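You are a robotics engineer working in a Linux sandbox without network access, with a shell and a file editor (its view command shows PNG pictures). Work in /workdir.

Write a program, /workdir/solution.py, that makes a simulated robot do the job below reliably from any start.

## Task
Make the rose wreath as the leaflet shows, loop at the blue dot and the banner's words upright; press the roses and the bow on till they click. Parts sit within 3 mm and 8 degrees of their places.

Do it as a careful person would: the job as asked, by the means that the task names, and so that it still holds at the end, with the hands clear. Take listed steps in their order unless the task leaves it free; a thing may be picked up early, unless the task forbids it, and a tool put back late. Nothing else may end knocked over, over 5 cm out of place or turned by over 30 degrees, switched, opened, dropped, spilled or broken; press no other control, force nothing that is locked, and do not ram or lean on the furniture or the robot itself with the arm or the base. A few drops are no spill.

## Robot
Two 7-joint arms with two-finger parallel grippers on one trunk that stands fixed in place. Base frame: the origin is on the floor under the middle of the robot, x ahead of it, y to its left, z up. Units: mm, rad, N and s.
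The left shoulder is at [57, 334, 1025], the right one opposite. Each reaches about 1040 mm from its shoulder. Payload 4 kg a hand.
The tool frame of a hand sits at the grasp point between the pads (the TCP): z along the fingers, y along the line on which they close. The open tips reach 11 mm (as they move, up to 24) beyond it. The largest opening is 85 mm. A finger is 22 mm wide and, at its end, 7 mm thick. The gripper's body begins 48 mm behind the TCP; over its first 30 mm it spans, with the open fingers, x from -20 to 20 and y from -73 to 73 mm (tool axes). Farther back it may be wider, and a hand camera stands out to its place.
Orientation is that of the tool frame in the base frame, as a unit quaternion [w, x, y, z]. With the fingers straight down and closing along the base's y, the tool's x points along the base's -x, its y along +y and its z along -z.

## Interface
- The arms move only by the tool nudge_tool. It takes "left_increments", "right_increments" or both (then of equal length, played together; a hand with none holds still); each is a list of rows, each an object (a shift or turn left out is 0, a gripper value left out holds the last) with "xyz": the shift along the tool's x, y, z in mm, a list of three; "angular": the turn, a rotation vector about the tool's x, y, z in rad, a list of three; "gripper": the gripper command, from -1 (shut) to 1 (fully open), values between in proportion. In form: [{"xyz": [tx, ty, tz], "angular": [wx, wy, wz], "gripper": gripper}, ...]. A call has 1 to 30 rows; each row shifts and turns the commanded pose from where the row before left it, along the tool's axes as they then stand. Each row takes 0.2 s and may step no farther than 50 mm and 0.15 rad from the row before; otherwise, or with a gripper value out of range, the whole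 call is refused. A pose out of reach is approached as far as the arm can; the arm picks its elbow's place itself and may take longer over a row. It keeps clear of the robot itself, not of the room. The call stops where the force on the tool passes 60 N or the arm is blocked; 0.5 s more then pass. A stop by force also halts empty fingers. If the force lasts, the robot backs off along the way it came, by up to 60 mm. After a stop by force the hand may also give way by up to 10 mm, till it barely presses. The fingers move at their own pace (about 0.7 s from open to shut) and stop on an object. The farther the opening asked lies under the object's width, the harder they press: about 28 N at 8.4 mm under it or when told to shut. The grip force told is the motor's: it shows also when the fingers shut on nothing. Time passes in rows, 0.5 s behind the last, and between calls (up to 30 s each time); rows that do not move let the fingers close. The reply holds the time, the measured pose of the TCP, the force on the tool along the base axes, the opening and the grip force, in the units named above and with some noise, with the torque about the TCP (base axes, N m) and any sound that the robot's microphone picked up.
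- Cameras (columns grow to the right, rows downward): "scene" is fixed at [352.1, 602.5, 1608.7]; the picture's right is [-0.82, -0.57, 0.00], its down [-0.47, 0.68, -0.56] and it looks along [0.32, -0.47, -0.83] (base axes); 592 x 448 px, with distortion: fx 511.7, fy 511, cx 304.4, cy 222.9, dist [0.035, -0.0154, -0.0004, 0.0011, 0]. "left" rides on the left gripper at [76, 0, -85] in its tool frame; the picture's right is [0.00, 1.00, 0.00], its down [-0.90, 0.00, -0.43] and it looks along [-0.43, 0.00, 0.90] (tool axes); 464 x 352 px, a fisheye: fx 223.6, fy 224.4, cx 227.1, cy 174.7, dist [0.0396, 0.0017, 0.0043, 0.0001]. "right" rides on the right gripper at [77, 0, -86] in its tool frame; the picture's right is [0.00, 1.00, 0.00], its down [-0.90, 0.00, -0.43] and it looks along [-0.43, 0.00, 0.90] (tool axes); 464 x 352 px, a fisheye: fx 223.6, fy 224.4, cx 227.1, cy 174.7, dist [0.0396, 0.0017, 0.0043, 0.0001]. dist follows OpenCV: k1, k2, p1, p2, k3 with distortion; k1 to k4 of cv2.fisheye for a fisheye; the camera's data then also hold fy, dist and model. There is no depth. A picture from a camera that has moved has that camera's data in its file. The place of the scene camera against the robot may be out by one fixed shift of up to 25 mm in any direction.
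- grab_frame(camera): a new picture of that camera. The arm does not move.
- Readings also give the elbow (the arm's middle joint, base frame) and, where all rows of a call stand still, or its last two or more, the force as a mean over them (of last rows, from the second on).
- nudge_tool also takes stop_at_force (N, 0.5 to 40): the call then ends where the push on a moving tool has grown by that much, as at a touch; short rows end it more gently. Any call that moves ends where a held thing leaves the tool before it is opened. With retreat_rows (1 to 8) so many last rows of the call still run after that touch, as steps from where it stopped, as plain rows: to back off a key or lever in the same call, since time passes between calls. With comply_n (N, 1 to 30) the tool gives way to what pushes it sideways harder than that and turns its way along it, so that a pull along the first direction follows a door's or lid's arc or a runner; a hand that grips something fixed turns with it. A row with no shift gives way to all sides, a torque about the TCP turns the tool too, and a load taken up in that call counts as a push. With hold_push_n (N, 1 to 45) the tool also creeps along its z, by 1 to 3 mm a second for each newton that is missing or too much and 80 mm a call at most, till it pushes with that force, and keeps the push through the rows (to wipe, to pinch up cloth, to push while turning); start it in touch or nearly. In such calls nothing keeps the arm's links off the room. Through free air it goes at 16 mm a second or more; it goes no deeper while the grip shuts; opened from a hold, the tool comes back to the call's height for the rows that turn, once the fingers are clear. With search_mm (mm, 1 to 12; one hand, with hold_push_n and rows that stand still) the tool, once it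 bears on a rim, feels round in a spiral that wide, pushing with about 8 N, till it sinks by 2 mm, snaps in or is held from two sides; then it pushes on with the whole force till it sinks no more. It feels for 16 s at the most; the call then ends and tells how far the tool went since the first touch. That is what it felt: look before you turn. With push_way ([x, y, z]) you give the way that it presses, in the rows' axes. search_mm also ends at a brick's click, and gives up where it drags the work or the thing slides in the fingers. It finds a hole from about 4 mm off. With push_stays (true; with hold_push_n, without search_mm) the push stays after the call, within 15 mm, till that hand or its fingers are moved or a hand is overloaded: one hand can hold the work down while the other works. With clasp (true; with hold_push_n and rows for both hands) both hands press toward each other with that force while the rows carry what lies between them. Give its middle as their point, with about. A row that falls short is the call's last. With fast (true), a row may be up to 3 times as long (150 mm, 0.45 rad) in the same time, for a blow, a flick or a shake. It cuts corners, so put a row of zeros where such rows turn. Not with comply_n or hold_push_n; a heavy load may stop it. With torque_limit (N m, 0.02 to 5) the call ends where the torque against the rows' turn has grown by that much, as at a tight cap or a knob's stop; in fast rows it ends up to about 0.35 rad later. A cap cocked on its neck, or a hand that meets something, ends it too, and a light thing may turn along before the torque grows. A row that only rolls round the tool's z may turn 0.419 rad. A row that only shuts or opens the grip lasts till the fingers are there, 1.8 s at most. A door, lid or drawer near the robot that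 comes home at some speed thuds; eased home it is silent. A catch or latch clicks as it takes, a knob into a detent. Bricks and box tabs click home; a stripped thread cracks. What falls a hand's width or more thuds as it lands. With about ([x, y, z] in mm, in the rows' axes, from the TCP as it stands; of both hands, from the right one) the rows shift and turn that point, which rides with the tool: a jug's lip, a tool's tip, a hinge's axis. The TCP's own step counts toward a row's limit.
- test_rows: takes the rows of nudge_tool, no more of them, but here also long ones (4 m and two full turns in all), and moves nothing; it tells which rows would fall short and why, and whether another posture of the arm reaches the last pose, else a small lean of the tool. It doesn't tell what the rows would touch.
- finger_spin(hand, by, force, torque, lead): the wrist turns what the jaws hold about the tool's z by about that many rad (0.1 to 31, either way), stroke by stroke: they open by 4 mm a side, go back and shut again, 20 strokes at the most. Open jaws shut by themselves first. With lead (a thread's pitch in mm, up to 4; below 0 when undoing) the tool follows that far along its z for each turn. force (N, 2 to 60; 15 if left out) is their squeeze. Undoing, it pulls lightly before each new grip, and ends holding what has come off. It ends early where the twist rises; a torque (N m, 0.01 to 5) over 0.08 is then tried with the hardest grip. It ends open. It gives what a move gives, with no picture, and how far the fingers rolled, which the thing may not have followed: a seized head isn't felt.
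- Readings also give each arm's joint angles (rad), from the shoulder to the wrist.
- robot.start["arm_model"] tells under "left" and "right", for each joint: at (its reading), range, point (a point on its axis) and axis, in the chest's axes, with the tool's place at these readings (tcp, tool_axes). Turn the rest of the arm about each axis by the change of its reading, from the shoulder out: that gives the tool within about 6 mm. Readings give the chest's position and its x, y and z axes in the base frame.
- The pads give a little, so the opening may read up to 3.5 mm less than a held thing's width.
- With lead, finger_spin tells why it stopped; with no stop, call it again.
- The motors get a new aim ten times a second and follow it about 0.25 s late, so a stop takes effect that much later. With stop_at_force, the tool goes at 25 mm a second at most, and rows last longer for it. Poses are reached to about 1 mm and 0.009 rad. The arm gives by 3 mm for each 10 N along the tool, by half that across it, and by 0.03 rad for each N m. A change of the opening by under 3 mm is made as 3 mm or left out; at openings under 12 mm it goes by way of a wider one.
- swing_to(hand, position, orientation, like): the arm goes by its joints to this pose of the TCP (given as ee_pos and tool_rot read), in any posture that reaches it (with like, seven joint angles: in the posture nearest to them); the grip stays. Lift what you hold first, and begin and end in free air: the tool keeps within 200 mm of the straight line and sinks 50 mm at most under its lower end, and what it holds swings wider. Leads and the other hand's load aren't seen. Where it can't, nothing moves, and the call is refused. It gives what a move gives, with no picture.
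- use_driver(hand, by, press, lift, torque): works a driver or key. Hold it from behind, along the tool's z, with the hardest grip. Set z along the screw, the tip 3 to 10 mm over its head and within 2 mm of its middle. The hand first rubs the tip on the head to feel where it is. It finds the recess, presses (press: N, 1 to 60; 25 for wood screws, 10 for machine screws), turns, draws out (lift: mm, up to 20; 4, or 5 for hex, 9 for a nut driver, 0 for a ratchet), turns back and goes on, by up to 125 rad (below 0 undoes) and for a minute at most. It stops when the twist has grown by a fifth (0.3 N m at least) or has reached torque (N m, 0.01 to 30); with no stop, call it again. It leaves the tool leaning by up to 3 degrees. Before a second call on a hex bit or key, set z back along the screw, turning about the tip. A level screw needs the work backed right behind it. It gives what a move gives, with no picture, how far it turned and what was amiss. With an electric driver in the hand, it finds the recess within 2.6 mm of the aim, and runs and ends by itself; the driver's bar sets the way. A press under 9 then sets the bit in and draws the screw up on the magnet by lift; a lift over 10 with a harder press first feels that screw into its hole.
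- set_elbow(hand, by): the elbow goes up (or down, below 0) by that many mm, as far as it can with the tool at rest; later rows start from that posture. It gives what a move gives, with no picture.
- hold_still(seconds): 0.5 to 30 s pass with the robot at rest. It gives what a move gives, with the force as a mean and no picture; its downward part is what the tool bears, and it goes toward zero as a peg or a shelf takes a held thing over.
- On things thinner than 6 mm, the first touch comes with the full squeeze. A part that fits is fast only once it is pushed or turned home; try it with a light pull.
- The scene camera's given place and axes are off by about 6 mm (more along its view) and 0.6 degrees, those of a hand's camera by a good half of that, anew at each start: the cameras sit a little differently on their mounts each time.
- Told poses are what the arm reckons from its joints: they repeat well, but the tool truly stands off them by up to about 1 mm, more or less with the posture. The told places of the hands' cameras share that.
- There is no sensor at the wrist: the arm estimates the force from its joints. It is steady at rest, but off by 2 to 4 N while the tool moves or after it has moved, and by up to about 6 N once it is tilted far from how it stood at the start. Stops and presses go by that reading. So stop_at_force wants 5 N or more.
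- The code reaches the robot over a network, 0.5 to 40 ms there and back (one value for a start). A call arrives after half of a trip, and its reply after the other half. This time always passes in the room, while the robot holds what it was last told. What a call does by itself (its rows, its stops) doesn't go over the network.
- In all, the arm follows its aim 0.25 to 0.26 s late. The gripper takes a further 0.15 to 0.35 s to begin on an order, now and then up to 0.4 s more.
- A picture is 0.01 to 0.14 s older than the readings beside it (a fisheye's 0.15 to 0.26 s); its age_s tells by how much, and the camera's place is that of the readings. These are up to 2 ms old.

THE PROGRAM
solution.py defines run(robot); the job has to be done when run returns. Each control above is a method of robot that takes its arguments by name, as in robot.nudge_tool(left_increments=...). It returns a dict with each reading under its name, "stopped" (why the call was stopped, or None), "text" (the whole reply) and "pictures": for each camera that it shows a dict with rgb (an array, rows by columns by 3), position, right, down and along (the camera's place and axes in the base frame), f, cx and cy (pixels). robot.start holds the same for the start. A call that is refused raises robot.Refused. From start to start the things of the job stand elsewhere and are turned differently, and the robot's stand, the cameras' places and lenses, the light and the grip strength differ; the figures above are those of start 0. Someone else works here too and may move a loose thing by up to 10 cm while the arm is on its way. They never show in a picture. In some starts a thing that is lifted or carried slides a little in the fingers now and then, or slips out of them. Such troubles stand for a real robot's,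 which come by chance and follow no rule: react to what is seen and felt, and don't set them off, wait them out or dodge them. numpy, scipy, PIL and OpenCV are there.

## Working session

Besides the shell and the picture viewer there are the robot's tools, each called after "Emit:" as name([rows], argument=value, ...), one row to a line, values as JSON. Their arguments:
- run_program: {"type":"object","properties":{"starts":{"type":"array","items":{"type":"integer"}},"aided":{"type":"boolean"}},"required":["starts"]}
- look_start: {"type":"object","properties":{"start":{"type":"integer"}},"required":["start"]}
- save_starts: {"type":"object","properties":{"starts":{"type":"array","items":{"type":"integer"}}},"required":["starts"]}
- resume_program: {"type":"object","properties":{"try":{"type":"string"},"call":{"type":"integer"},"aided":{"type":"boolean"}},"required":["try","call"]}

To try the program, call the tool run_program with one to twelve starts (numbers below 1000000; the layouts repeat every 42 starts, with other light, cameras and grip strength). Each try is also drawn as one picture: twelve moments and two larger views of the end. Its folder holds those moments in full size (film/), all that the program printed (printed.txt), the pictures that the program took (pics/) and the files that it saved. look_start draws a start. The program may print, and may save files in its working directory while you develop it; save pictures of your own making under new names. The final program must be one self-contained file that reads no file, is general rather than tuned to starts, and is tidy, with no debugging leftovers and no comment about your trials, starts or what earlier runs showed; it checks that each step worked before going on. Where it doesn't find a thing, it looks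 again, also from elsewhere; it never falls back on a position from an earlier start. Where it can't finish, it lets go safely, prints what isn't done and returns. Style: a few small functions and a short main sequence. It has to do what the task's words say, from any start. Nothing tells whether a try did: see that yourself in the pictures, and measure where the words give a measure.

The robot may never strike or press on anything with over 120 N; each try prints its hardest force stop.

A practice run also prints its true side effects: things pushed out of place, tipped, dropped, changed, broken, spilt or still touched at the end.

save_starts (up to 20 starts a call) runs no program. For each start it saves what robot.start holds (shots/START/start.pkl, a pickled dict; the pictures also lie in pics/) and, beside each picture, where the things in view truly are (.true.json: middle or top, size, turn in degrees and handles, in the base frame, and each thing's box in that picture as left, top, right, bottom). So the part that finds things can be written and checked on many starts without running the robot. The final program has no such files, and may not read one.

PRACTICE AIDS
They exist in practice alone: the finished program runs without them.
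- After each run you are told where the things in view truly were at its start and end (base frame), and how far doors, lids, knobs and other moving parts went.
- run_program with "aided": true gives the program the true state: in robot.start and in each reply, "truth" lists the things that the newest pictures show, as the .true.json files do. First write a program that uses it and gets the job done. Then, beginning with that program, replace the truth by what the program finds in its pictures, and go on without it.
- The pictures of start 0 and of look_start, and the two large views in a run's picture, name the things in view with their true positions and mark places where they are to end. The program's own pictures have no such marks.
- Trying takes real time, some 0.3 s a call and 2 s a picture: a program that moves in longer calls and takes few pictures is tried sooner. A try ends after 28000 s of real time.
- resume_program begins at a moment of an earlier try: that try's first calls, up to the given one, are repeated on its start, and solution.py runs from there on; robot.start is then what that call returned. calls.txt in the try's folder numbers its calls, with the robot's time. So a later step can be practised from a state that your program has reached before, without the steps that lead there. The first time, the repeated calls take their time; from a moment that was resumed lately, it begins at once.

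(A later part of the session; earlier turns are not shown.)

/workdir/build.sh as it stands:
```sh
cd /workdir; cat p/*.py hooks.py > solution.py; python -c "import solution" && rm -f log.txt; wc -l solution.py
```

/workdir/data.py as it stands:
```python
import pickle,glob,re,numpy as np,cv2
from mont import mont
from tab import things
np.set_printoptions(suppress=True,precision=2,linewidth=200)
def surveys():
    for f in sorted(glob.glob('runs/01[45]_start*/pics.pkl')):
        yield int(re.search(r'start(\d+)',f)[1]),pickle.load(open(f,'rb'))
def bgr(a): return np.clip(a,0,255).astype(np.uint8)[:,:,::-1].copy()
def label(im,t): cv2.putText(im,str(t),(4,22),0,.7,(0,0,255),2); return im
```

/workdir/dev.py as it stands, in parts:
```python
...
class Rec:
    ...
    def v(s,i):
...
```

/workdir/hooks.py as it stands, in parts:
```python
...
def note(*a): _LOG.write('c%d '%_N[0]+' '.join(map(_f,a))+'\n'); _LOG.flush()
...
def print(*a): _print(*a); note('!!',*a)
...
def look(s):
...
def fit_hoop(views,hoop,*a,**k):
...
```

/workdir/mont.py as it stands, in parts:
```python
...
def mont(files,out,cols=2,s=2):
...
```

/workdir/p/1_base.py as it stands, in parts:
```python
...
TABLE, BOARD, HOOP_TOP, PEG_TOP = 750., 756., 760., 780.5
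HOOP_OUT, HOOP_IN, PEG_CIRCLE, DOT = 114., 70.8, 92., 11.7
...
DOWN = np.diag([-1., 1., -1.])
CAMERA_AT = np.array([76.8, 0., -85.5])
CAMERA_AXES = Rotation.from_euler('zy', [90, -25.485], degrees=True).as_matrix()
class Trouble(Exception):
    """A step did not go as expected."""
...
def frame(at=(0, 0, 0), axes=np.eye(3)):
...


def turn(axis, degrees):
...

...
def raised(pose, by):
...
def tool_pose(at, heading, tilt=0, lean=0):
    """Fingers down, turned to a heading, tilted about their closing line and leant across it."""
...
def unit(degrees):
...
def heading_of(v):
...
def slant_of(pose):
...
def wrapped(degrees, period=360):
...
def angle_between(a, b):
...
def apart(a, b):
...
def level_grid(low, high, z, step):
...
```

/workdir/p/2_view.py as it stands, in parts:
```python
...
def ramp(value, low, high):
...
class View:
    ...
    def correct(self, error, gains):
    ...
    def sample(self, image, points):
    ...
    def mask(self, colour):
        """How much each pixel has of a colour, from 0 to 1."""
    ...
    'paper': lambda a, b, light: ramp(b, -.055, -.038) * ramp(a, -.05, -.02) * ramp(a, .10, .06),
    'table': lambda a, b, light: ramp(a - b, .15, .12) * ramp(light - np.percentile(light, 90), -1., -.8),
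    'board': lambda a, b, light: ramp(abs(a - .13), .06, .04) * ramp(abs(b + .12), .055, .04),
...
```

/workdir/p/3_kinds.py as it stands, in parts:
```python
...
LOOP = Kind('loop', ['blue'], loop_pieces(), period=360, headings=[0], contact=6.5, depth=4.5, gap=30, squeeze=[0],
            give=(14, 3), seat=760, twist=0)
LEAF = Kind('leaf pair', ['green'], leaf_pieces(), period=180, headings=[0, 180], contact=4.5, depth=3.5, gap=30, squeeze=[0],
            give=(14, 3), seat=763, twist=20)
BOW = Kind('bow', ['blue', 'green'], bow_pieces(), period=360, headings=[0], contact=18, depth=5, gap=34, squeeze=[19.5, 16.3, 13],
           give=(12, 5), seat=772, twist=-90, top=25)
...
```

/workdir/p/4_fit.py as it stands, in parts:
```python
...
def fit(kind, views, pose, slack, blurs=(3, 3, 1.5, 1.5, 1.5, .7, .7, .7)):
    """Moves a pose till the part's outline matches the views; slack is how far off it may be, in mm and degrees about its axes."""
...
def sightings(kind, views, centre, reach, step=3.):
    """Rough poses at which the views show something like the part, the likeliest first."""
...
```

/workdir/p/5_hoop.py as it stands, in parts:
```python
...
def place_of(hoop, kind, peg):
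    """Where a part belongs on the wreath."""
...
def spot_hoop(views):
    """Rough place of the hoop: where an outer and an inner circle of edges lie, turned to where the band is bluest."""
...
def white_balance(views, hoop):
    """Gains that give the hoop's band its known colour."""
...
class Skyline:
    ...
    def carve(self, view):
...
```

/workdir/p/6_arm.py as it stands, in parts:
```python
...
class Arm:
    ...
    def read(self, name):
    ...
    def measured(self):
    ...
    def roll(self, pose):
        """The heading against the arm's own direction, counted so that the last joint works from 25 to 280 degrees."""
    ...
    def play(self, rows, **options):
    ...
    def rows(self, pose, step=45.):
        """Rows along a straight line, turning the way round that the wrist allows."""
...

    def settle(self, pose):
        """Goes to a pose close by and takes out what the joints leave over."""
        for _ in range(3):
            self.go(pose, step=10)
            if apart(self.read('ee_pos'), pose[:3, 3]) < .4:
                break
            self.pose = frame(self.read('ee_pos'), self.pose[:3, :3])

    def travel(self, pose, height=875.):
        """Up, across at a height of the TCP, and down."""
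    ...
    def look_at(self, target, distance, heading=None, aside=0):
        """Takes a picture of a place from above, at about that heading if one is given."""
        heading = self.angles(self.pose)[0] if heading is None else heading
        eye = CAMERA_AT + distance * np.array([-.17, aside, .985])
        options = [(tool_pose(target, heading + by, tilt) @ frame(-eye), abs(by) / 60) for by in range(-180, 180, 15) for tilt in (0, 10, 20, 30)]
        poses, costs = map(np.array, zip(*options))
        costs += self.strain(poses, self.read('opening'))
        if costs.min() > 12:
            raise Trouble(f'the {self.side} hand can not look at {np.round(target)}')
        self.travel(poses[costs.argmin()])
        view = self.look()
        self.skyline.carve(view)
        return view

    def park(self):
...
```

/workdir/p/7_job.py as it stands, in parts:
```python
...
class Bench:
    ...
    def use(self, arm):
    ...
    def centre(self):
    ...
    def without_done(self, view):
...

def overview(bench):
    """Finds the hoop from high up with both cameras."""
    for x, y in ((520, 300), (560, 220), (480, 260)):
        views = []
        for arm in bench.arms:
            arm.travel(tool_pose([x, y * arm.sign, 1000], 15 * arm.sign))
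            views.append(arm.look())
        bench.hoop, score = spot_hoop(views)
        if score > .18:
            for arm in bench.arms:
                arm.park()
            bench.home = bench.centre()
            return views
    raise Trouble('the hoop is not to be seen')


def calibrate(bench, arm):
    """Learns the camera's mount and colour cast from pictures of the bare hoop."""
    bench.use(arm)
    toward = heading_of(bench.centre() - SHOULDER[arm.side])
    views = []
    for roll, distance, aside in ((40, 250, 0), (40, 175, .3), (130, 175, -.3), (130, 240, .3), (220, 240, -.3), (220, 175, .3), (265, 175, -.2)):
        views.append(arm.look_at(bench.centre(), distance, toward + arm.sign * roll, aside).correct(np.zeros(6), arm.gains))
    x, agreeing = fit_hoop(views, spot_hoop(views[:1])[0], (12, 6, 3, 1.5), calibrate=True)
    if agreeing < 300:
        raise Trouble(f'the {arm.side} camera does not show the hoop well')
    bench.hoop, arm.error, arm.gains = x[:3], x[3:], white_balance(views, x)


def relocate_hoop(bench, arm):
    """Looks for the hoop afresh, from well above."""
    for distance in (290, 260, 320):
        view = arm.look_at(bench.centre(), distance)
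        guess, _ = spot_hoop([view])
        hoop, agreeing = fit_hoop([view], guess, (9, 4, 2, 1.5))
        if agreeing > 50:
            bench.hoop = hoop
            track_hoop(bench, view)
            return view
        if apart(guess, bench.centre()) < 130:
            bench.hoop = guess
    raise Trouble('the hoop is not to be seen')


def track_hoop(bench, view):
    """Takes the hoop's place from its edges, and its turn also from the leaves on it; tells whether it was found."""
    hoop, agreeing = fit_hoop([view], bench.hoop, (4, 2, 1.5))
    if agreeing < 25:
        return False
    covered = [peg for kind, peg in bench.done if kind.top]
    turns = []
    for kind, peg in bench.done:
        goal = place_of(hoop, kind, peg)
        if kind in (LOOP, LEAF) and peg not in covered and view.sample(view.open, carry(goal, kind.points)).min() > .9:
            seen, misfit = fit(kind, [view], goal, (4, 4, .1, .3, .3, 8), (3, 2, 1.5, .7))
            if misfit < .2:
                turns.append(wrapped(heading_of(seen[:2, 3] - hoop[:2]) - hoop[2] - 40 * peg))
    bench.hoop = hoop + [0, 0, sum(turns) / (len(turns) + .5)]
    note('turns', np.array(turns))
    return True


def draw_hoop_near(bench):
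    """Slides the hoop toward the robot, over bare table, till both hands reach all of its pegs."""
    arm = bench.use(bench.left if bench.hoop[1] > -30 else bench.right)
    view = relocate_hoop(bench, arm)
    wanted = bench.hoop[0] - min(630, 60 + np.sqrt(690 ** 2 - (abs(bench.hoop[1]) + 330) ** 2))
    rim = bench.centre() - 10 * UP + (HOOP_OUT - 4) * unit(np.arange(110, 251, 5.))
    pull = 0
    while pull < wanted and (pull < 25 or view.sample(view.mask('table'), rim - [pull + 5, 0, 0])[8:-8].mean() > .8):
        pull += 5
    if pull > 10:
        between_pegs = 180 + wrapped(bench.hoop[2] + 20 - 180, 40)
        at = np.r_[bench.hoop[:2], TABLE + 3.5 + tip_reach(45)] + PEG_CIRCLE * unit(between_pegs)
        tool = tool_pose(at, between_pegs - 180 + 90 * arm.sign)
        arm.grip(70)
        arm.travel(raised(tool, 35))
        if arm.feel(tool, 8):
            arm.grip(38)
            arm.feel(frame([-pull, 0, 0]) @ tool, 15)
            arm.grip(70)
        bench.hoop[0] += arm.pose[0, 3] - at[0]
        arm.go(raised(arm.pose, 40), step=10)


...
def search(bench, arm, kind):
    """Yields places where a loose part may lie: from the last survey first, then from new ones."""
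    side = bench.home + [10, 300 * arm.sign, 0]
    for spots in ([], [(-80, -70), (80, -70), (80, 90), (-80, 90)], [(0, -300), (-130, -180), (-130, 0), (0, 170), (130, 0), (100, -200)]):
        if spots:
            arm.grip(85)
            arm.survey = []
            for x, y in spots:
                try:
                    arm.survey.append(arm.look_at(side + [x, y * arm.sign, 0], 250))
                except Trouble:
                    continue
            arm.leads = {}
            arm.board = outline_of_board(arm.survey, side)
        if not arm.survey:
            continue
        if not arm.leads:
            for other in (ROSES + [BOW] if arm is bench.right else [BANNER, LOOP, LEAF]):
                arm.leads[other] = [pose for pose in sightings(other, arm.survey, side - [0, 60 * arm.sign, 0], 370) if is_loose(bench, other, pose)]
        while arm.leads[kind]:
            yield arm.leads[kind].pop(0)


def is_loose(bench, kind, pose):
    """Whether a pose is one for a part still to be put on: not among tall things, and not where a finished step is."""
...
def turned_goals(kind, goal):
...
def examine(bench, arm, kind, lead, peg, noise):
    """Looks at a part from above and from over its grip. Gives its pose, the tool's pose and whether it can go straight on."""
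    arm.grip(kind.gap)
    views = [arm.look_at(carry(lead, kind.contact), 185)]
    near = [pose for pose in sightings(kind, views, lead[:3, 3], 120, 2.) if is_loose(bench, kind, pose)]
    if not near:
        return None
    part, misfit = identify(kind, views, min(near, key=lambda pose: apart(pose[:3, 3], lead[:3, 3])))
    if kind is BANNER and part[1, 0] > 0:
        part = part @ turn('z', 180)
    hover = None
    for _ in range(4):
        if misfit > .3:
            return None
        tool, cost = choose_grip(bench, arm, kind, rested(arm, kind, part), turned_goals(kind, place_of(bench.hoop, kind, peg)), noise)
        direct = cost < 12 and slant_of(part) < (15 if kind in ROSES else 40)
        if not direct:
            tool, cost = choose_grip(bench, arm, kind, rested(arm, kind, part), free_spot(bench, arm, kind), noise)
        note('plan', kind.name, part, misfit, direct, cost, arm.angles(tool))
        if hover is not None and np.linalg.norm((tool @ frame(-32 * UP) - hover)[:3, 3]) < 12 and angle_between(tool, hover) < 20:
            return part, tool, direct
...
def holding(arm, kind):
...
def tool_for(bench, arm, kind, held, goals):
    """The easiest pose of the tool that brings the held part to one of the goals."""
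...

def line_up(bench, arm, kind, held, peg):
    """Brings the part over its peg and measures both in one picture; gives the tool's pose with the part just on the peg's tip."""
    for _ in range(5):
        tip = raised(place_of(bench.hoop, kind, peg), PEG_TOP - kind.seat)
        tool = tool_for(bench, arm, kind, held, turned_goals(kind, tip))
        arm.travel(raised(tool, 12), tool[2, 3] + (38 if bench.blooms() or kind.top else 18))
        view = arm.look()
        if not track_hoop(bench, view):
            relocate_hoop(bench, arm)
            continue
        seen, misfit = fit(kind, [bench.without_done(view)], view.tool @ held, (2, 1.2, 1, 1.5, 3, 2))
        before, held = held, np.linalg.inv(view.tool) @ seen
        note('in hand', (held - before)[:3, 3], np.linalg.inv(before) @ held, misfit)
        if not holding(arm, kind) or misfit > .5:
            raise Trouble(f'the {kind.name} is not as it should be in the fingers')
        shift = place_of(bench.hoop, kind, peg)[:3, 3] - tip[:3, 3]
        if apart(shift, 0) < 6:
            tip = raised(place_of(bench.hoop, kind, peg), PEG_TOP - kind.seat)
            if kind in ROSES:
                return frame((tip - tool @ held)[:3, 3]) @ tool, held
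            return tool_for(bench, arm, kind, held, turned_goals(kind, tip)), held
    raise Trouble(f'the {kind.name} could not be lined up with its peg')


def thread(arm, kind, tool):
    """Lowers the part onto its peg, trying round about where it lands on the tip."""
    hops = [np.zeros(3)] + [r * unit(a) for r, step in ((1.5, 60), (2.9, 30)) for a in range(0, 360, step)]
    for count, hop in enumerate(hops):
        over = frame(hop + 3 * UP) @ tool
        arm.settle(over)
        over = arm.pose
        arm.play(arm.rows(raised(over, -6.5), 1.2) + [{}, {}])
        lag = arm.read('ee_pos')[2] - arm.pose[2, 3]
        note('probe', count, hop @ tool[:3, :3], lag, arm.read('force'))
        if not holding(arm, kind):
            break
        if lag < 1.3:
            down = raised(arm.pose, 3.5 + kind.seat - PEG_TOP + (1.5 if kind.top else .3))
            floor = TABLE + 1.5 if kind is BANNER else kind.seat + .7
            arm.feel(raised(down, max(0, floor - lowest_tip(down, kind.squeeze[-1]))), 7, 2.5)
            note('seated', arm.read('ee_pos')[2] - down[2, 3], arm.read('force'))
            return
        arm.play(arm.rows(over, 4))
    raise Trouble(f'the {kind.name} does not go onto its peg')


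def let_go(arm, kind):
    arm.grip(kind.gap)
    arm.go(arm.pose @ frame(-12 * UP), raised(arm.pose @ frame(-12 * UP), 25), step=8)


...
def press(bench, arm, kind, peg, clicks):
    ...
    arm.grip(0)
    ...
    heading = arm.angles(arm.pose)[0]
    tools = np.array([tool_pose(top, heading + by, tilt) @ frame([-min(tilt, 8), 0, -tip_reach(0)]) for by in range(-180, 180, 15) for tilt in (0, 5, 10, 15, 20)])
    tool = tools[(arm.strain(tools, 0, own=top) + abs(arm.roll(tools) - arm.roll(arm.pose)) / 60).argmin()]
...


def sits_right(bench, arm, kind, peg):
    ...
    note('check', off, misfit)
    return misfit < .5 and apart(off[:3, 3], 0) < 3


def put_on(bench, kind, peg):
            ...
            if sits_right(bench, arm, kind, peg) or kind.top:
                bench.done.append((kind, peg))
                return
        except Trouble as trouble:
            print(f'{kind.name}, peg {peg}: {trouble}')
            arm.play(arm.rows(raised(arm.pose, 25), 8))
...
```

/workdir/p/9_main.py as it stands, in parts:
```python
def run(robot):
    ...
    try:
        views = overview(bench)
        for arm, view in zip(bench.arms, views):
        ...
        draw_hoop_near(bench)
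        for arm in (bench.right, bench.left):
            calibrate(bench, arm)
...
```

```bash
cd /workdir; cat > t19.py <<'E'
from dev import *
for i in range(42):
    try: s=pickle.load(open(f'shots/{i}/start.pkl','rb'))
    except: continue
    print(i,np.array(s['left_ee_pos']).round(),np.array(s['left_joint angles']),np.array(s['right_ee_pos']).round(),np.array(s['right_joint angles']))
print(s['arm_model']['right']); print(s['chest position'],s['chest axes'])
E
python t19.py; cat reach.py | head -40
```

```text
0 [ 413.  203. 1084.] [-0.59  0.47 -1.42  1.54  0.46  1.53  2.3 ] [ 453.  -82. 1028.] [ 0.25  0.43 -0.48  1.42  0.2   1.34  2.4 ]
1 [504. 204. 994.] [-0.4   0.7  -1.22  1.49  0.66  1.41  2.29] [ 496. -221. 1038.] [-0.37  0.52 -1.    1.43  0.44  1.42  2.51]
2 [ 444.  118. 1095.] [ 0.14  0.35 -0.54  1.33  0.18  1.51  2.48] [ 524. -362. 1050.] [ 0.54  0.49  1.    1.4  -0.41  1.47 -2.69]
3 [ 538.  317. 1025.] [ 0.63  0.56  1.04  1.41 -0.48  1.44 -2.74] [ 439. -138. 1051.] [ 0.    0.35 -0.67  1.49  0.22  1.37  2.46]
4 [ 463.  284. 1034.] [-0.67  0.5  -1.2   1.58  0.47  1.39  2.56] [ 434. -150. 1095.] [-0.01  0.31 -0.65  1.4   0.18  1.5   2.52]
5 [ 435.  150. 1059.] [-0.02  0.32 -0.64  1.5   0.19  1.39  2.51] [ 468. -277. 1022.] [-0.69  0.68 -1.45  1.59  0.68  1.48  2.35]
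6 [ 454.  300. 1026.] [-0.76  0.53 -1.3   1.64  0.52  1.38  2.54] [ 528. -126.  992.] [ 0.02  0.62 -0.69  1.32  0.39  1.34  2.43]
7 [478. 258. 994.] [-0.16  0.36 -0.46  1.63  0.17  1.19  2.81] [ 444. -120. 1047.] [ 0.07  0.38 -0.63  1.46  0.23  1.38  2.43]
8 [ 446.  113. 1059.] [ 0.13  0.38 -0.57  1.41  0.2   1.41  2.44] [ 500. -212. 1053.] [-0.28  0.49 -0.89  1.38  0.38  1.45  2.55]
9 [ 444.  120. 1093.] [ 0.21  0.33 -0.41  1.33  0.13  1.5   2.52] [ 491. -234. 1015.] [-0.45  0.56 -1.09  1.51  0.5   1.37  2.46]
10 [ 505.  202. 1035.] [-0.15  0.46 -0.68  1.4   0.29  1.38  2.61] [ 513. -180. 1016.] [-0.16  0.55 -0.8   1.39  0.39  1.36  2.49]
11 [ 427.  170. 1061.] [-0.03  0.27 -0.58  1.54  0.15  1.38  2.58] [ 510. -187. 1022.] [-0.18  0.53 -0.81  1.39  0.39  1.38  2.5 ]
12 [ 491.  232. 1039.] [-0.49  0.61 -1.24  1.45  0.58  1.48  2.4 ] [ 431. -160. 1061.] [-0.12  0.32 -0.75  1.51  0.22  1.39  2.49]
13 [ 426.  174. 1072.] [ 0.05  0.24 -0.45  1.52  0.11  1.4   2.63] [ 503. -205. 1057.] [-0.29  0.52 -0.95  1.35  0.42  1.48  2.51]
14 [ 514.  175. 1032.] [-0.12  0.53 -0.76  1.34  0.36  1.41  2.52] [ 451. -303. 1087.] [-0.81  0.54 -1.46  1.48  0.54  1.58  2.52]
15 [ 501.  210. 1037.] [-0.11  0.43 -0.57  1.42  0.23  1.36  2.67] [ 515. -259. 1001.] [-0.42  0.56 -0.94  1.48  0.46  1.33  2.58]
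16 [530. 120. 996.] [ 0.08  0.6  -0.6   1.29  0.34  1.35  2.47] [ 524. -252. 1007.] [-0.39  0.58 -0.94  1.43  0.47  1.36  2.57]
17 [ 461.  288. 1087.] [ 2.34 -0.76  1.36  1.5   0.76  1.76  2.26] [ 451.  -90. 1056.] [ 0.29  0.39 -0.39  1.37  0.15  1.41  2.46]
18 [ 512.  183. 1018.] [-0.1   0.51 -0.68  1.4   0.32  1.35  2.56] [ 481. -254. 1047.] [-0.57  0.58 -1.28  1.48  0.56  1.49  2.44]
19 [ 510.  187. 1039.] [-0.18  0.52 -0.82  1.35  0.38  1.43  2.51] [ 471. -272. 1079.] [-0.65  0.55 -1.33  1.44  0.53  1.56  2.49]
20 [ 531.  313. 1017.] [-0.53  0.59 -0.98  1.41  0.49  1.4   2.69] [ 437. -142. 1065.] [-0.03  0.35 -0.7   1.46  0.22  1.41  2.47]
21 [ 430.  162. 1064.] [-0.09  0.3  -0.69  1.51  0.2   1.4   2.52] [ 486. -243. 1014.] [-0.51  0.59 -1.18  1.54  0.55  1.38  2.43]
22 [ 469.  276. 1007.] [-0.64  0.56 -1.22  1.62  0.53  1.34  2.49] [ 454.  -73. 1037.] [ 0.36  0.42 -0.34  1.38  0.14  1.36  2.44]
23 [ 510.  186. 1039.] [-0.09  0.48 -0.65  1.35  0.29  1.41  2.59] [ 419. -190. 1093.] [-0.28  0.27 -0.85  1.49  0.2   1.47  2.56]
24 [524. 141. 992.] [ 0.01  0.58 -0.65  1.36  0.35  1.32  2.48] [ 481. -254. 1083.] [-0.55  0.53 -1.23  1.39  0.5   1.56  2.5 ]
25 [ 444.  121. 1038.] [ 0.12  0.37 -0.54  1.48  0.19  1.34  2.47] [ 440. -319. 1062.] [-0.89  0.63 -1.58  1.59  0.63  1.57  2.44]
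26 [ 424.  177. 1091.] [-0.01  0.24 -0.52  1.48  0.12  1.46  2.62] [ 498. -218. 1012.] [-0.34  0.54 -0.96  1.49  0.45  1.35  2.49]
27 [ 428.  168. 1080.] [-0.07  0.28 -0.64  1.48  0.17  1.44  2.56] [ 534. -322.  991.] [-0.56  0.63 -0.99  1.45  0.53  1.34  2.68]
28 [ 476.  262. 1078.] [-0.4   0.37 -0.81  1.43  0.27  1.46  2.73] [ 442. -124. 1071.] [ 0.05  0.36 -0.65  1.41  0.22  1.44  2.45]
29 [ 449.  101. 1038.] [ 0.23  0.39 -0.44  1.44  0.16  1.35  2.46] [ 456. -296. 1043.] [-0.78  0.65 -1.5   1.58  0.65  1.52  2.4 ]
30 [ 440.  132. 1082.] [ 0.11  0.33 -0.52  1.4   0.16  1.46  2.51] [ 515. -262. 1036.] [-0.43  0.54 -0.97  1.4   0.45  1.43  2.61]
31 [ 453.   76. 1065.] [ 0.35  0.41 -0.35  1.31  0.14  1.45  2.45] [ 442. -315. 1093.] [-0.87  0.54 -1.5   1.49  0.54  1.6   2.54]
32 [ 464.  284. 1032.] [-0.67  0.5  -1.2   1.59  0.47  1.38  2.56] [ 439. -135. 1079.] [-0.01  0.35 -0.7   1.41  0.22  1.46  2.46]
33 [ 518.  162. 1005.] [-0.    0.53 -0.58  1.38  0.29  1.32  2.55] [ 497. -220. 1060.] [-0.39  0.55 -1.11  1.37  0.49  1.51  2.46]
34 [ 482.  250. 1007.] [-0.17  0.37 -0.5   1.58  0.18  1.24  2.78] [ 490. -236.  995.] [-0.43  0.56 -1.03  1.56  0.49  1.3   2.48]
35 [ 504.  202. 1046.] [-0.27  0.52 -0.92  1.37  0.41  1.45  2.51] [ 425. -175. 1070.] [-0.2   0.3  -0.8   1.52  0.22  1.41  2.52]
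36 [ 478.  260. 1026.] [ 2.44 -0.83  1.47  1.6   0.83  1.63  2.18] [ 532. -111. 1023.] [ 0.14  0.58 -0.55  1.21  0.29  1.42  2.49]
37 [502. 208. 992.] [-0.2   0.5  -0.73  1.51  0.34  1.26  2.57] [ 496. -222.  997.] [-0.39  0.58 -1.04  1.53  0.51  1.33  2.44]
38 [ 447.  309. 1041.] [-0.84  0.67 -1.57  1.62  0.67  1.53  2.39] [ 439. -137. 1089.] [ 0.08  0.32 -0.56  1.39  0.17  1.48  2.52]
39 [ 425.  176. 1088.] [-0.02  0.24 -0.54  1.48  0.13  1.45  2.62] [ 429. -166. 1081.] [-0.15  0.31 -0.78  1.47  0.22  1.45  2.51]
40 [ 428.  169. 1081.] [-0.08  0.28 -0.65  1.48  0.17  1.44  2.56] [ 513. -180.  994.] [-0.16  0.56 -0.8   1.44  0.41  1.31  2.48]
41 [ 455.   69. 1074.] [ 0.41  0.41 -0.28  1.27  0.11  1.48  2.47] [ 549. -302.  988.] [-0.51  0.69 -1.04  1.4   0.6   1.38  2.6 ]
{'at': [-0.50981, 0.69255, -1.04528, 1.39923, 0.59638, 1.38474, 2.60089], 'range': [[-3.05433, 3.05433], [-2.19911, 2.19911], [-3.05433, 3.05433], [0.03491, 2.53073], [-3.05433, 3.05433], [-2.04204, 2.04204], [-3.05433, 3.05433]], 'point': [[60.0, -330.0, -128.4], [57.4, -334.7, 0.0], [171.5, -405.8, 161.9], [286.6, -466.5, 327.4], [460.2, -356.3, 292.5], [549.4, -302.7, 273.0], [549.4, -302.4, 105.5]], 'axis': [[0.0, 0.0, 1.0], [0.488, 0.8729, 0.0], [-0.5573, 0.3116, -0.7696], [-0.3364, 0.7627, 0.5523], [-0.8431, -0.5052, 0.1842], [-0.5139, 0.8578, 0.0004], [-0.0006, -0.0008, 1.0]], 'slides': [False, False, False, False, False, False, False], 'tcp': [549.5, -302.3, -36.5], 'tool_axes': [[-1.0, 0.001, -0.0006], [0.001, 1.0, 0.0008], [0.0006, 0.0008, -1.0]]}
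[0.0, 0.1, 1024.9] [[1.0, -0.0002, 0.0], [0.0002, 1.0, 0.0], [0.0, 0.0, 1.0]]
import numpy as np
from tab import things
SL=np.array([60,330,1025.]); SR=np.array([60,-330,1025.])
def need(S,p,axis,tmax):
    a=np.array([np.cos(axis),np.sin(axis),0]); best=[]
    for t in np.radians(np.arange(-tmax,tmax+1,1)):
        w=p+333*(np.array([0,0,np.cos(t)])-a*np.sin(t)); best.append((np.linalg.norm(w-S)-4,abs(np.degrees(t))))
    ok=[b for b in best if b[0]<=720]
    return round(min(b[1] for b in ok)) if ok else '+%d'%(min(b[0] for b in best)-720)
for i in range(42):
    T=things(i); g=lambda n:[t for t in T if t['name']==n]
    h=g('wreath hoop')[0]; H=np.array(h['centre']); yaw=np.radians(h['yaw']+90)
    lp=np.array(g('hanging loop')[0]['centre']); b=g('greeting banner')[0]; B=np.array(b['centre'])
    out=[]
    for pull in (0,45):
        Hh=H-[pull,0,0]
        pg=lambda k,z:np.array([Hh[0]+92*np.cos(yaw+k*np.radians(40)),Hh[1]+92*np.sin(yaw+k*np.radians(40)),z])
        out.append([need(SL,pg(k,790),yaw+np.radians(40*k+20),25) for k in (1,2,7,8)]+['lp',need(SL,pg(0,790),yaw,25),'bow',need(SR,pg(0,790),yaw+np.pi/2,20),need(SL,pg(0,790),yaw+np.pi/2,20)])
    print(i,H[:2],round(np.degrees(yaw)),'edge',lp[0]-185,'ban',need(SL,B+[0,0,15],np.radians(b['yaw']),25),*out[0],'|',*out[1])
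```

```bash
cd /workdir; head -12 runs/020_start0/log.txt; cat > t20.py <<'E'
from dev import *
R=Rec('020_start0'); v=R.v(2)
g=level_grid((400,-250),(900,400),750,1.5)
im=bgr(v.sample(v.rgb,g))[::-1,::-1]; m=np.uint8(255*v.sample(v.mask('table'),g))[::-1,::-1]
mont([bgr(v.rgb),im,cv2.cvtColor(m,cv2.COLOR_GRAY2BGR)],'v/a.png',3,1)
E
python t20.py; python reach.py
```

```text
c2    view 0 left [520.7 300.6 1000.2] [14.8 0.0 -0.1]
c4    view 1 right [519.5 -300.5 999.5] [-15.2 -0.1 0.1]
c8    view 2 left [677.3 49.9 961.5] [15.1 9.9 0.1]
c8 hoop [2] [696.3 68.6 -2.2] 98
c8 hoop [2] [697.4 67.8 -1.6] 113
c8 turns []
c18    view 3 right [650.6 70.2 921.9] [-7.2 19.9 -0.2]
c20    view 4 right [696.9 11.3 853.0] [-7.2 10.0 -0.0]
c22    view 5 right [649.9 1.0 846.4] [-157.0 0.2 0.1]
c24    view 6 right [596.9 40.4 911.2] [-97.1 -0.1 -0.1]
c26    view 7 right [628.7 0.7 910.6] [-187.0 -0.0 -0.1]
c28    view 8 right [603.0 79.8 846.3] [-142.1 0.0 0.1]
0 [693.  67.] 0 edge 506.0 ban +9 13 0 5 10 lp 10 bow +58 +20 | 0 0 0 3 lp 3 bow +16 6
1 [534. -44.] 9 edge 356.0 ban 0 0 0 0 0 lp 0 bow 0 0 | 0 0 0 0 lp 0 bow 0 0
2 [ 519. -136.] -3 edge 372.0 ban 0 0 0 3 6 lp 2 bow 0 3 | 0 0 0 0 lp 0 bow 0 0
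3 [659.  62.] 1 edge 456.0 ban 0 0 0 0 5 lp 5 bow +27 12 | 0 0 0 0 lp 0 bow 15 0
4 [642.  68.] 0 edge 402.0 ban 0 0 0 0 2 lp 2 bow +11 3 | 0 0 0 0 lp 0 bow 9 0
5 [537. -86.] 4 edge 356.0 ban 0 0 0 0 2 lp 0 bow 0 0 | 0 0 0 0 lp 0 bow 0 0
6 [696.  66.] 2 edge 507.0 ban +8 17 0 6 11 lp 11 bow +65 +18 | 0 0 0 4 lp 3 bow +23 7
7 [638.  62.] -8 edge 464.0 ban 0 0 0 0 1 lp 2 bow 16 6 | 0 0 0 0 lp 0 bow 4 0
8 [681. -56.] 1 edge 438.0 ban 0 +43 0 15 19 lp 19 bow +13 +40 | +4 0 8 13 lp 11 bow 3 20
9 [622. -87.] -1 edge 406.0 ban 0 +10 0 10 14 lp 13 bow 0 +3 | 0 0 4 8 lp 5 bow 0 7
10 [677.  21.] 1 edge 499.0 ban 0 +0 0 7 11 lp 11 bow +30 +13 | 0 0 0 5 lp 3 bow 15 6
11 [587.  11.] -5 edge 365.0 ban 0 0 0 0 0 lp 0 bow 0 0 | 0 0 0 0 lp 0 bow 0 0
12 [637. -35.] 3 edge 456.0 ban 0 0 0 7 11 lp 9 bow 8 15 | 0 0 0 4 lp 1 bow 0 1
13 [630. -39.] 7 edge 471.0 ban 0 0 0 7 10 lp 8 bow 6 11 | 0 0 0 4 lp 0 bow 0 0
14 [605. -97.] 4 edge 395.0 ban 0 0 0 9 13 lp 11 bow 0 14 | 0 0 3 7 lp 2 bow 0 3
15 [732. -31.] 1 edge 506.0 ban +5 +74 7 21 24 lp 25 bow +68 +80 | +35 0 14 18 lp 17 bow +24 +37
16 [669. -78.] 4 edge 518.0 ban +3 +39 0 16 20 lp 20 bow +3 +30 | 4 0 10 13 lp 12 bow 0 17
17 [578.  70.] -2 edge 356.0 ban 0 0 0 0 0 lp 0 bow 4 0 | 0 0 0 0 lp 0 bow 0 0
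18 [675. -77.] -2 edge 456.0 ban 0 +49 0 16 20 lp 20 bow 18 +50 | +12 0 10 14 lp 13 bow 0 +9
19 [623. -47.] -1 edge 456.0 ban 0 0 0 5 10 lp 8 bow 0 15 | 0 0 0 3 lp 1 bow 0 1
20 [634.  70.] -4 edge 406.0 ban 0 0 0 0 1 lp 0 bow 19 0 | 0 0 0 0 lp 0 bow 6 0
21 [695. -32.] -2 edge 513.0 ban +0 +41 0 15 19 lp 19 bow +25 +52 | +4 0 7 12 lp 11 bow 11 +10
22 [541.  70.] 1 edge 373.0 ban 0 0 0 0 0 lp 0 bow 0 0 | 0 0 0 0 lp 0 bow 0 0
23 [581. -32.] 2 edge 406.0 ban 0 0 0 0 2 lp 0 bow 0 0 | 0 0 0 0 lp 0 bow 0 0
24 [735. -73.] 0 edge 516.0 ban +5 +98 14 +2 +18 lp +23 bow +60 +99 | +60 1 18 22 lp 23 bow +16 +57
25 [ 617. -132.] 95 edge 456.0 ban 0 0 0 +21 3 lp 0 bow 0 0 | 0 0 17 0 lp 0 bow 0 0
26 [591.  10.] -5 edge 397.0 ban 0 0 0 0 0 lp 0 bow 0 0 | 0 0 0 0 lp 0 bow 0 0
27 [693. -92.] 0 edge 442.0 ban 0 +72 4 21 25 lp 25 bow +15 +67 | +33 0 14 18 lp 18 bow 2 +26
28 [691.   7.] -6 edge 460.0 ban 0 +12 0 9 14 lp 15 bow +22 +46 | 0 0 2 7 lp 7 bow 13 +3
29 [636. -77.] -4 edge 456.0 ban 0 +17 0 10 14 lp 14 bow 0 +19 | 0 0 4 8 lp 6 bow 0 12
30 [582. -19.] 1 edge 406.0 ban 0 0 0 0 1 lp 0 bow 0 0 | 0 0 0 0 lp 0 bow 0 0
31 [ 696. -137.] 1 edge 456.0 ban 0 +95 10 +5 +26 lp +29 bow +14 +86 | +56 0 20 24 lp 24 bow 0 +46
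32 [525.   8.] 1 edge 356.0 ban 0 0 0 0 0 lp 0 bow 0 0 | 0 0 0 0 lp 0 bow 0 0
33 [637. -49.] -3 edge 405.0 ban 0 +2 0 7 12 lp 11 bow 3 +7 | 0 0 1 5 lp 3 bow 0 6
34 [689.  -9.] 1 edge 494.0 ban +4 +26 0 12 16 lp 16 bow +32 +32 | 0 0 5 9 lp 8 bow 15 16
35 [534. -14.] -1 edge 362.0 ban 0 0 0 0 0 lp 0 bow 0 0 | 0 0 0 0 lp 0 bow 0 0
36 [651.  64.] 5 edge 460.0 ban 0 0 0 0 4 lp 3 bow +30 6 | 0 0 0 0 lp 0 bow 15 0
37 [603. -47.] -9 edge 404.0 ban 0 0 0 1 6 lp 6 bow 0 14 | 0 0 0 0 lp 0 bow 0 0
38 [707.  73.] 3 edge 502.0 ban +3 +3 0 7 12 lp 12 bow +80 +25 | 0 0 0 5 lp 4 bow +39 10
39 [721. -35.] 0 edge 506.0 ban +5 +66 5 20 23 lp 24 bow +54 +73 | +28 0 12 16 lp 16 bow +10 +31
40 [675. -32.] -1 edge 456.0 ban 0 +25 0 12 16 lp 15 bow +8 +31 | 0 0 5 9 lp 8 bow 4 16
41 [ 670. -138.] -4 edge 461.0 ban 0 +80 6 23 +3 lp +7 bow 5 +75 | +43 0 16 20 lp 20 bow 0 +36
```

View /workdir/v/a.png

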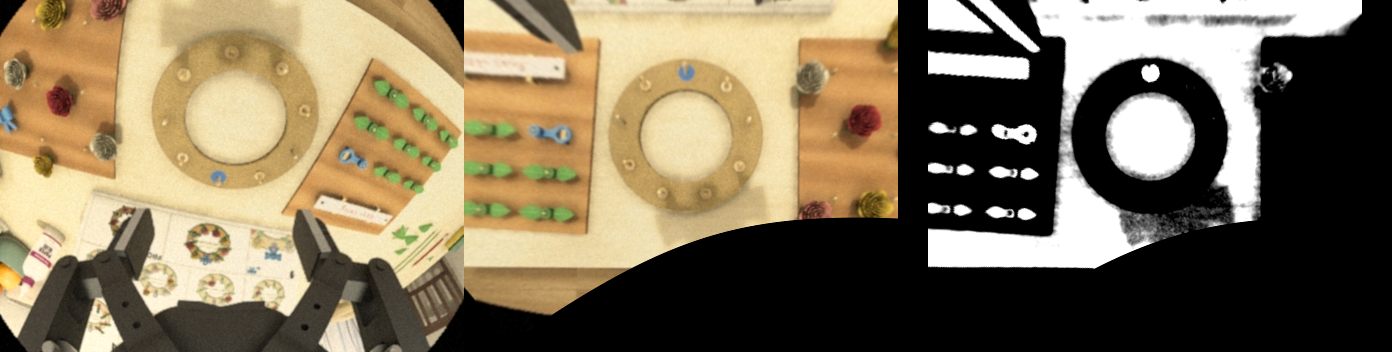

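```bash
cd /workdir && python - <<'E'
def sub(f,*pairs):
    s=open(f).read()
    for a,b in zip(pairs[::2],pairs[1::2]):
        assert s.count(a)==1,(f,a,s.count(a)); s=s.replace(a,b)
    open(f,'w').write(s)
def between(f,a,b,new):
    s=open(f).read(); i=s.index(a); j=s.index(b,i) if b else len(s); open(f,'w').write(s[:i]+new+s[j:])
import inspect
open('ed.py','w').write('''def sub(f,*pairs):
    s=open(f).read()
    for a,b in zip(pairs[::2],pairs[1::2]):
        assert s.count(a)==1,(f,a,s.count(a)); s=s.replace(a,b)
    open(f,'w').write(s)
def between(f,a,b,new):
    s=open(f).read(); i=s.index(a); j=s.index(b,i) if b else len(s); open(f,'w').write(s[:i]+new+s[j:])
B,V,K,F,H,A,J,M=['/workdir/p/'+n+'.py' for n in '1_base 2_view 3_kinds 4_fit 5_hoop 6_arm 7_job 9_main'.split()]
''')
from ed import *
sub(B,"CAMERA_AT =","ELBOW_UP = [-.4, .5, -.9, 1.5, .4, 1.4, 2.5]\nCAMERA_AT =")
sub(V,"ramp(a - b, .15, .12) * ramp(light - np.percentile(light, 90), -1., -.8)","ramp(a - b, .18, .15) * ramp(light - np.percentile(light, 90), -1., -.8)")
sub(A,'''    def settle(self, pose):''','''    def swing(self, pose):
        """Goes to a pose in free air by the joints, into the posture from which the wrist turns farthest."""
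        turned = np.roll(Rotation.from_matrix(pose[:3, :3]).as_quat(), 1)
        try:
            self.reply = self.robot.swing_to(hand=self.side, position=pose[:3, 3].tolist(), orientation=turned.tolist(), like=ELBOW_UP)
            self.pose = self.measured()
        except self.robot.Refused as e:
            note('refused', e)
            pass
        note('swung', self.read('joint angles'))
        self.travel(pose)

    def settle(self, pose):''',
'''        """Takes a picture of a place from above, at about that heading if one is given."""''','''        """Takes a picture of a place from above, at about that heading if one is given; None if it is out of reach."""''',
'''            raise Trouble(f'the {self.side} hand can not look at {np.round(target)}')''','''            return None''')
between(J,'def overview(','def calibrate(','''def overview(bench):
    """Finds the hoop from high up with both cameras."""
    for x, y in ((520, 300), (560, 220), (480, 260)):
        for arm in bench.arms:
            arm.swing(tool_pose([x, y * arm.sign, 1000], 15 * arm.sign))
        views = [arm.look() for arm in bench.arms]
        bench.hoop, score = spot_hoop(views)
        if score > .18:
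            bench.home = bench.centre()
            for arm, view in zip(bench.arms, views):
                arm.gains = white_balance([view], bench.hoop)
                bench.skyline.carve(view.correct(arm.error, arm.gains))
                arm.park()
            return views
    raise Trouble('the hoop is not to be seen')


''')
between(J,'    views = []\n    for roll, distance','    if agreeing < 300','''    stations = (40, 250, 0), (40, 175, .3), (130, 175, -.3), (130, 240, .3), (220, 240, -.3), (220, 175, .3), (265, 175, -.2)
    views = [arm.look_at(bench.centre(), distance, toward + arm.sign * roll, aside) for roll, distance, aside in stations]
    views = list(filter(None, views))
    x, agreeing = fit_hoop(views, spot_hoop(views[:1])[0], (12, 6, 3, 1.5), calibrate=True)
''')
between(J,'def relocate_hoop(','def track_hoop(','''def relocate_hoop(bench, arm):
    """Looks for the hoop afresh, from well above."""
    for distance, back in ((290, 0), (260, 50), (320, 100)):
        view = arm.look_at(bench.centre() - [back, 0, 0], distance)
        if view:
            hoop, agreeing = fit_hoop([view], spot_hoop([view])[0], (9, 4, 2, 1.5))
            if agreeing > 60:
                bench.hoop = hoop
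                track_hoop(bench, view)
                return view
    raise Trouble('the hoop is not to be seen')


''')
between(J,'def draw_hoop_near(','    if pull > 10:','''def draw_hoop_near(bench, views):
    """Slides the hoop toward the robot, over bare table, till both hands reach all of its pegs."""
    arm = bench.use(bench.left if bench.hoop[1] > -30 else bench.right)
    views = views + [relocate_hoop(bench, arm)]
    wanted = bench.hoop[0] - min(620, 60 + np.sqrt(680 ** 2 - (abs(bench.hoop[1]) + 330) ** 2))
    rim = np.r_[bench.hoop[:2], TABLE] + (HOOP_OUT - 2) * unit(np.arange(130, 231, 5.))
    pull = 0
    while pull < wanted:
        ahead = rim - [pull + 5, 0, 0]
        if pull > 20 and np.max([view.sample(view.mask('table') * view.open, ahead) for view in views], 0).mean() < .8:
            break
        pull += 5
    note('pull', wanted, pull)
''')
between(J,'            arm.survey = []\n','            arm.leads = {}','''            arm.survey = list(filter(None, [arm.look_at(side + [x, y * arm.sign, 0], 250) for x, y in spots]))
''')
sub(J,'''    near = [pose for pose in sightings(kind, views, lead[:3, 3], 120, 2.) if is_loose(bench, kind, pose)]
''','''    near = [pose for pose in sightings(kind, views, lead[:3, 3], 120, 2.) if is_loose(bench, kind, pose)] if all(views) else []
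''',"if misfit > .3:","if misfit > (.22 if kind in ROSES else .3):\n            note('poor', part, misfit)",
"for tilt in (0, 5, 10, 15, 20)])","for tilt in range(0, 31, 5)])")
between(J,'def line_up(','def thread(','''def seen_in_hand(bench, arm, kind, held):
    """Measures the hoop and the held part in one picture; gives the part's pose in the tool's frame, or None if the hoop has gone."""
    view = arm.look()
    if not track_hoop(bench, view):
        return None
    seen, misfit = fit(kind, [bench.without_done(view)], view.tool @ held, (2, 1.2, 1, 1.5, 3, 2))
    seen = np.linalg.inv(view.tool) @ seen
    note('in hand', (seen - held)[:3, 3], np.linalg.inv(held) @ seen, misfit)
    if not holding(arm, kind) or misfit > .45:
        raise Trouble(f'the {kind.name} is not as it should be in the fingers')
    return seen


def line_up(bench, arm, kind, held, peg):
    """Brings the part over its peg; gives the tool's pose with the part just on the peg's tip, and the part's pose in the tool."""
    def tip():
        return raised(place_of(bench.hoop, kind, peg), PEG_TOP - kind.seat)

    for _ in range(4):
        tool = tool_for(bench, arm, kind, held, turned_goals(kind, tip()))
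        arm.travel(raised(tool, 12), tool[2, 3] + (38 if kind.top else 18))
        seen = seen_in_hand(bench, arm, kind, held)
        if seen is None:
            relocate_hoop(bench, arm)
        elif kind in ROSES:
            if np.linalg.norm((seen - held)[:3, 3]) > 3.5 or angle_between(seen, held) > 14:
                raise Trouble(f'the {kind.name} has slid in the fingers')
            return frame((tip() - tool @ (seen + held) / 2)[:3, 3]) @ tool, seen
        elif apart((tool @ seen)[:3, 3], tip()[:3, 3]) < 6:
            return tool_for(bench, arm, kind, seen, turned_goals(kind, tip())), seen
        else:
            held = seen
    raise Trouble(f'the {kind.name} could not be lined up with its peg')


''')
sub(J,'''def let_go(arm, kind):''','''def straighten(bench, arm, kind, held, peg):
    """Makes sure that the held part is round its peg, and turns it to where it has to point."""
    seen = seen_in_hand(bench, arm, kind, held)
    goal = place_of(bench.hoop, kind, peg)
    part = None if seen is None else arm.measured() @ seen
    note('on peg', None if seen is None else np.linalg.inv(goal) @ part)
    if part is None or apart(part[:3, 3], goal[:3, 3]) > 4.5 or slant_of(part) > 18:
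        raise Trouble(f'the {kind.name} is not on its peg')
    twist = wrapped(heading_of(goal[:3, 0]) - heading_of(part[:3, 0]), kind.period)
    if kind in (LOOP, LEAF, BOW) and abs(twist) > 2:
        arm.play(arm.rows(frame(part[:3, 3]) @ turn('z', twist) @ frame(-part[:3, 3]) @ arm.pose))


def let_go(arm, kind):''',
"            thread(arm, kind, tool)\n","            thread(arm, kind, tool)\n            straighten(bench, arm, kind, held, peg)\n",
"    return misfit < .5 and apart(off[:3, 3], 0) < 3","    return misfit < .45 and apart(off[:3, 3], 0) < 3 and (kind in ROSES or abs(heading_of(off[:3, 0])) < 6)",
'''                bench.done.append((kind, peg))
                return
''','''                bench.done.append((kind, peg))
                return
            arm.leads[kind].insert(0, place_of(bench.hoop, kind, peg))
''')
between(M,"        views = overview(bench)","        for arm in (bench.right","        draw_hoop_near(bench, overview(bench))\n")
E
sh build.sh
```

```text
1128 solution.py
```

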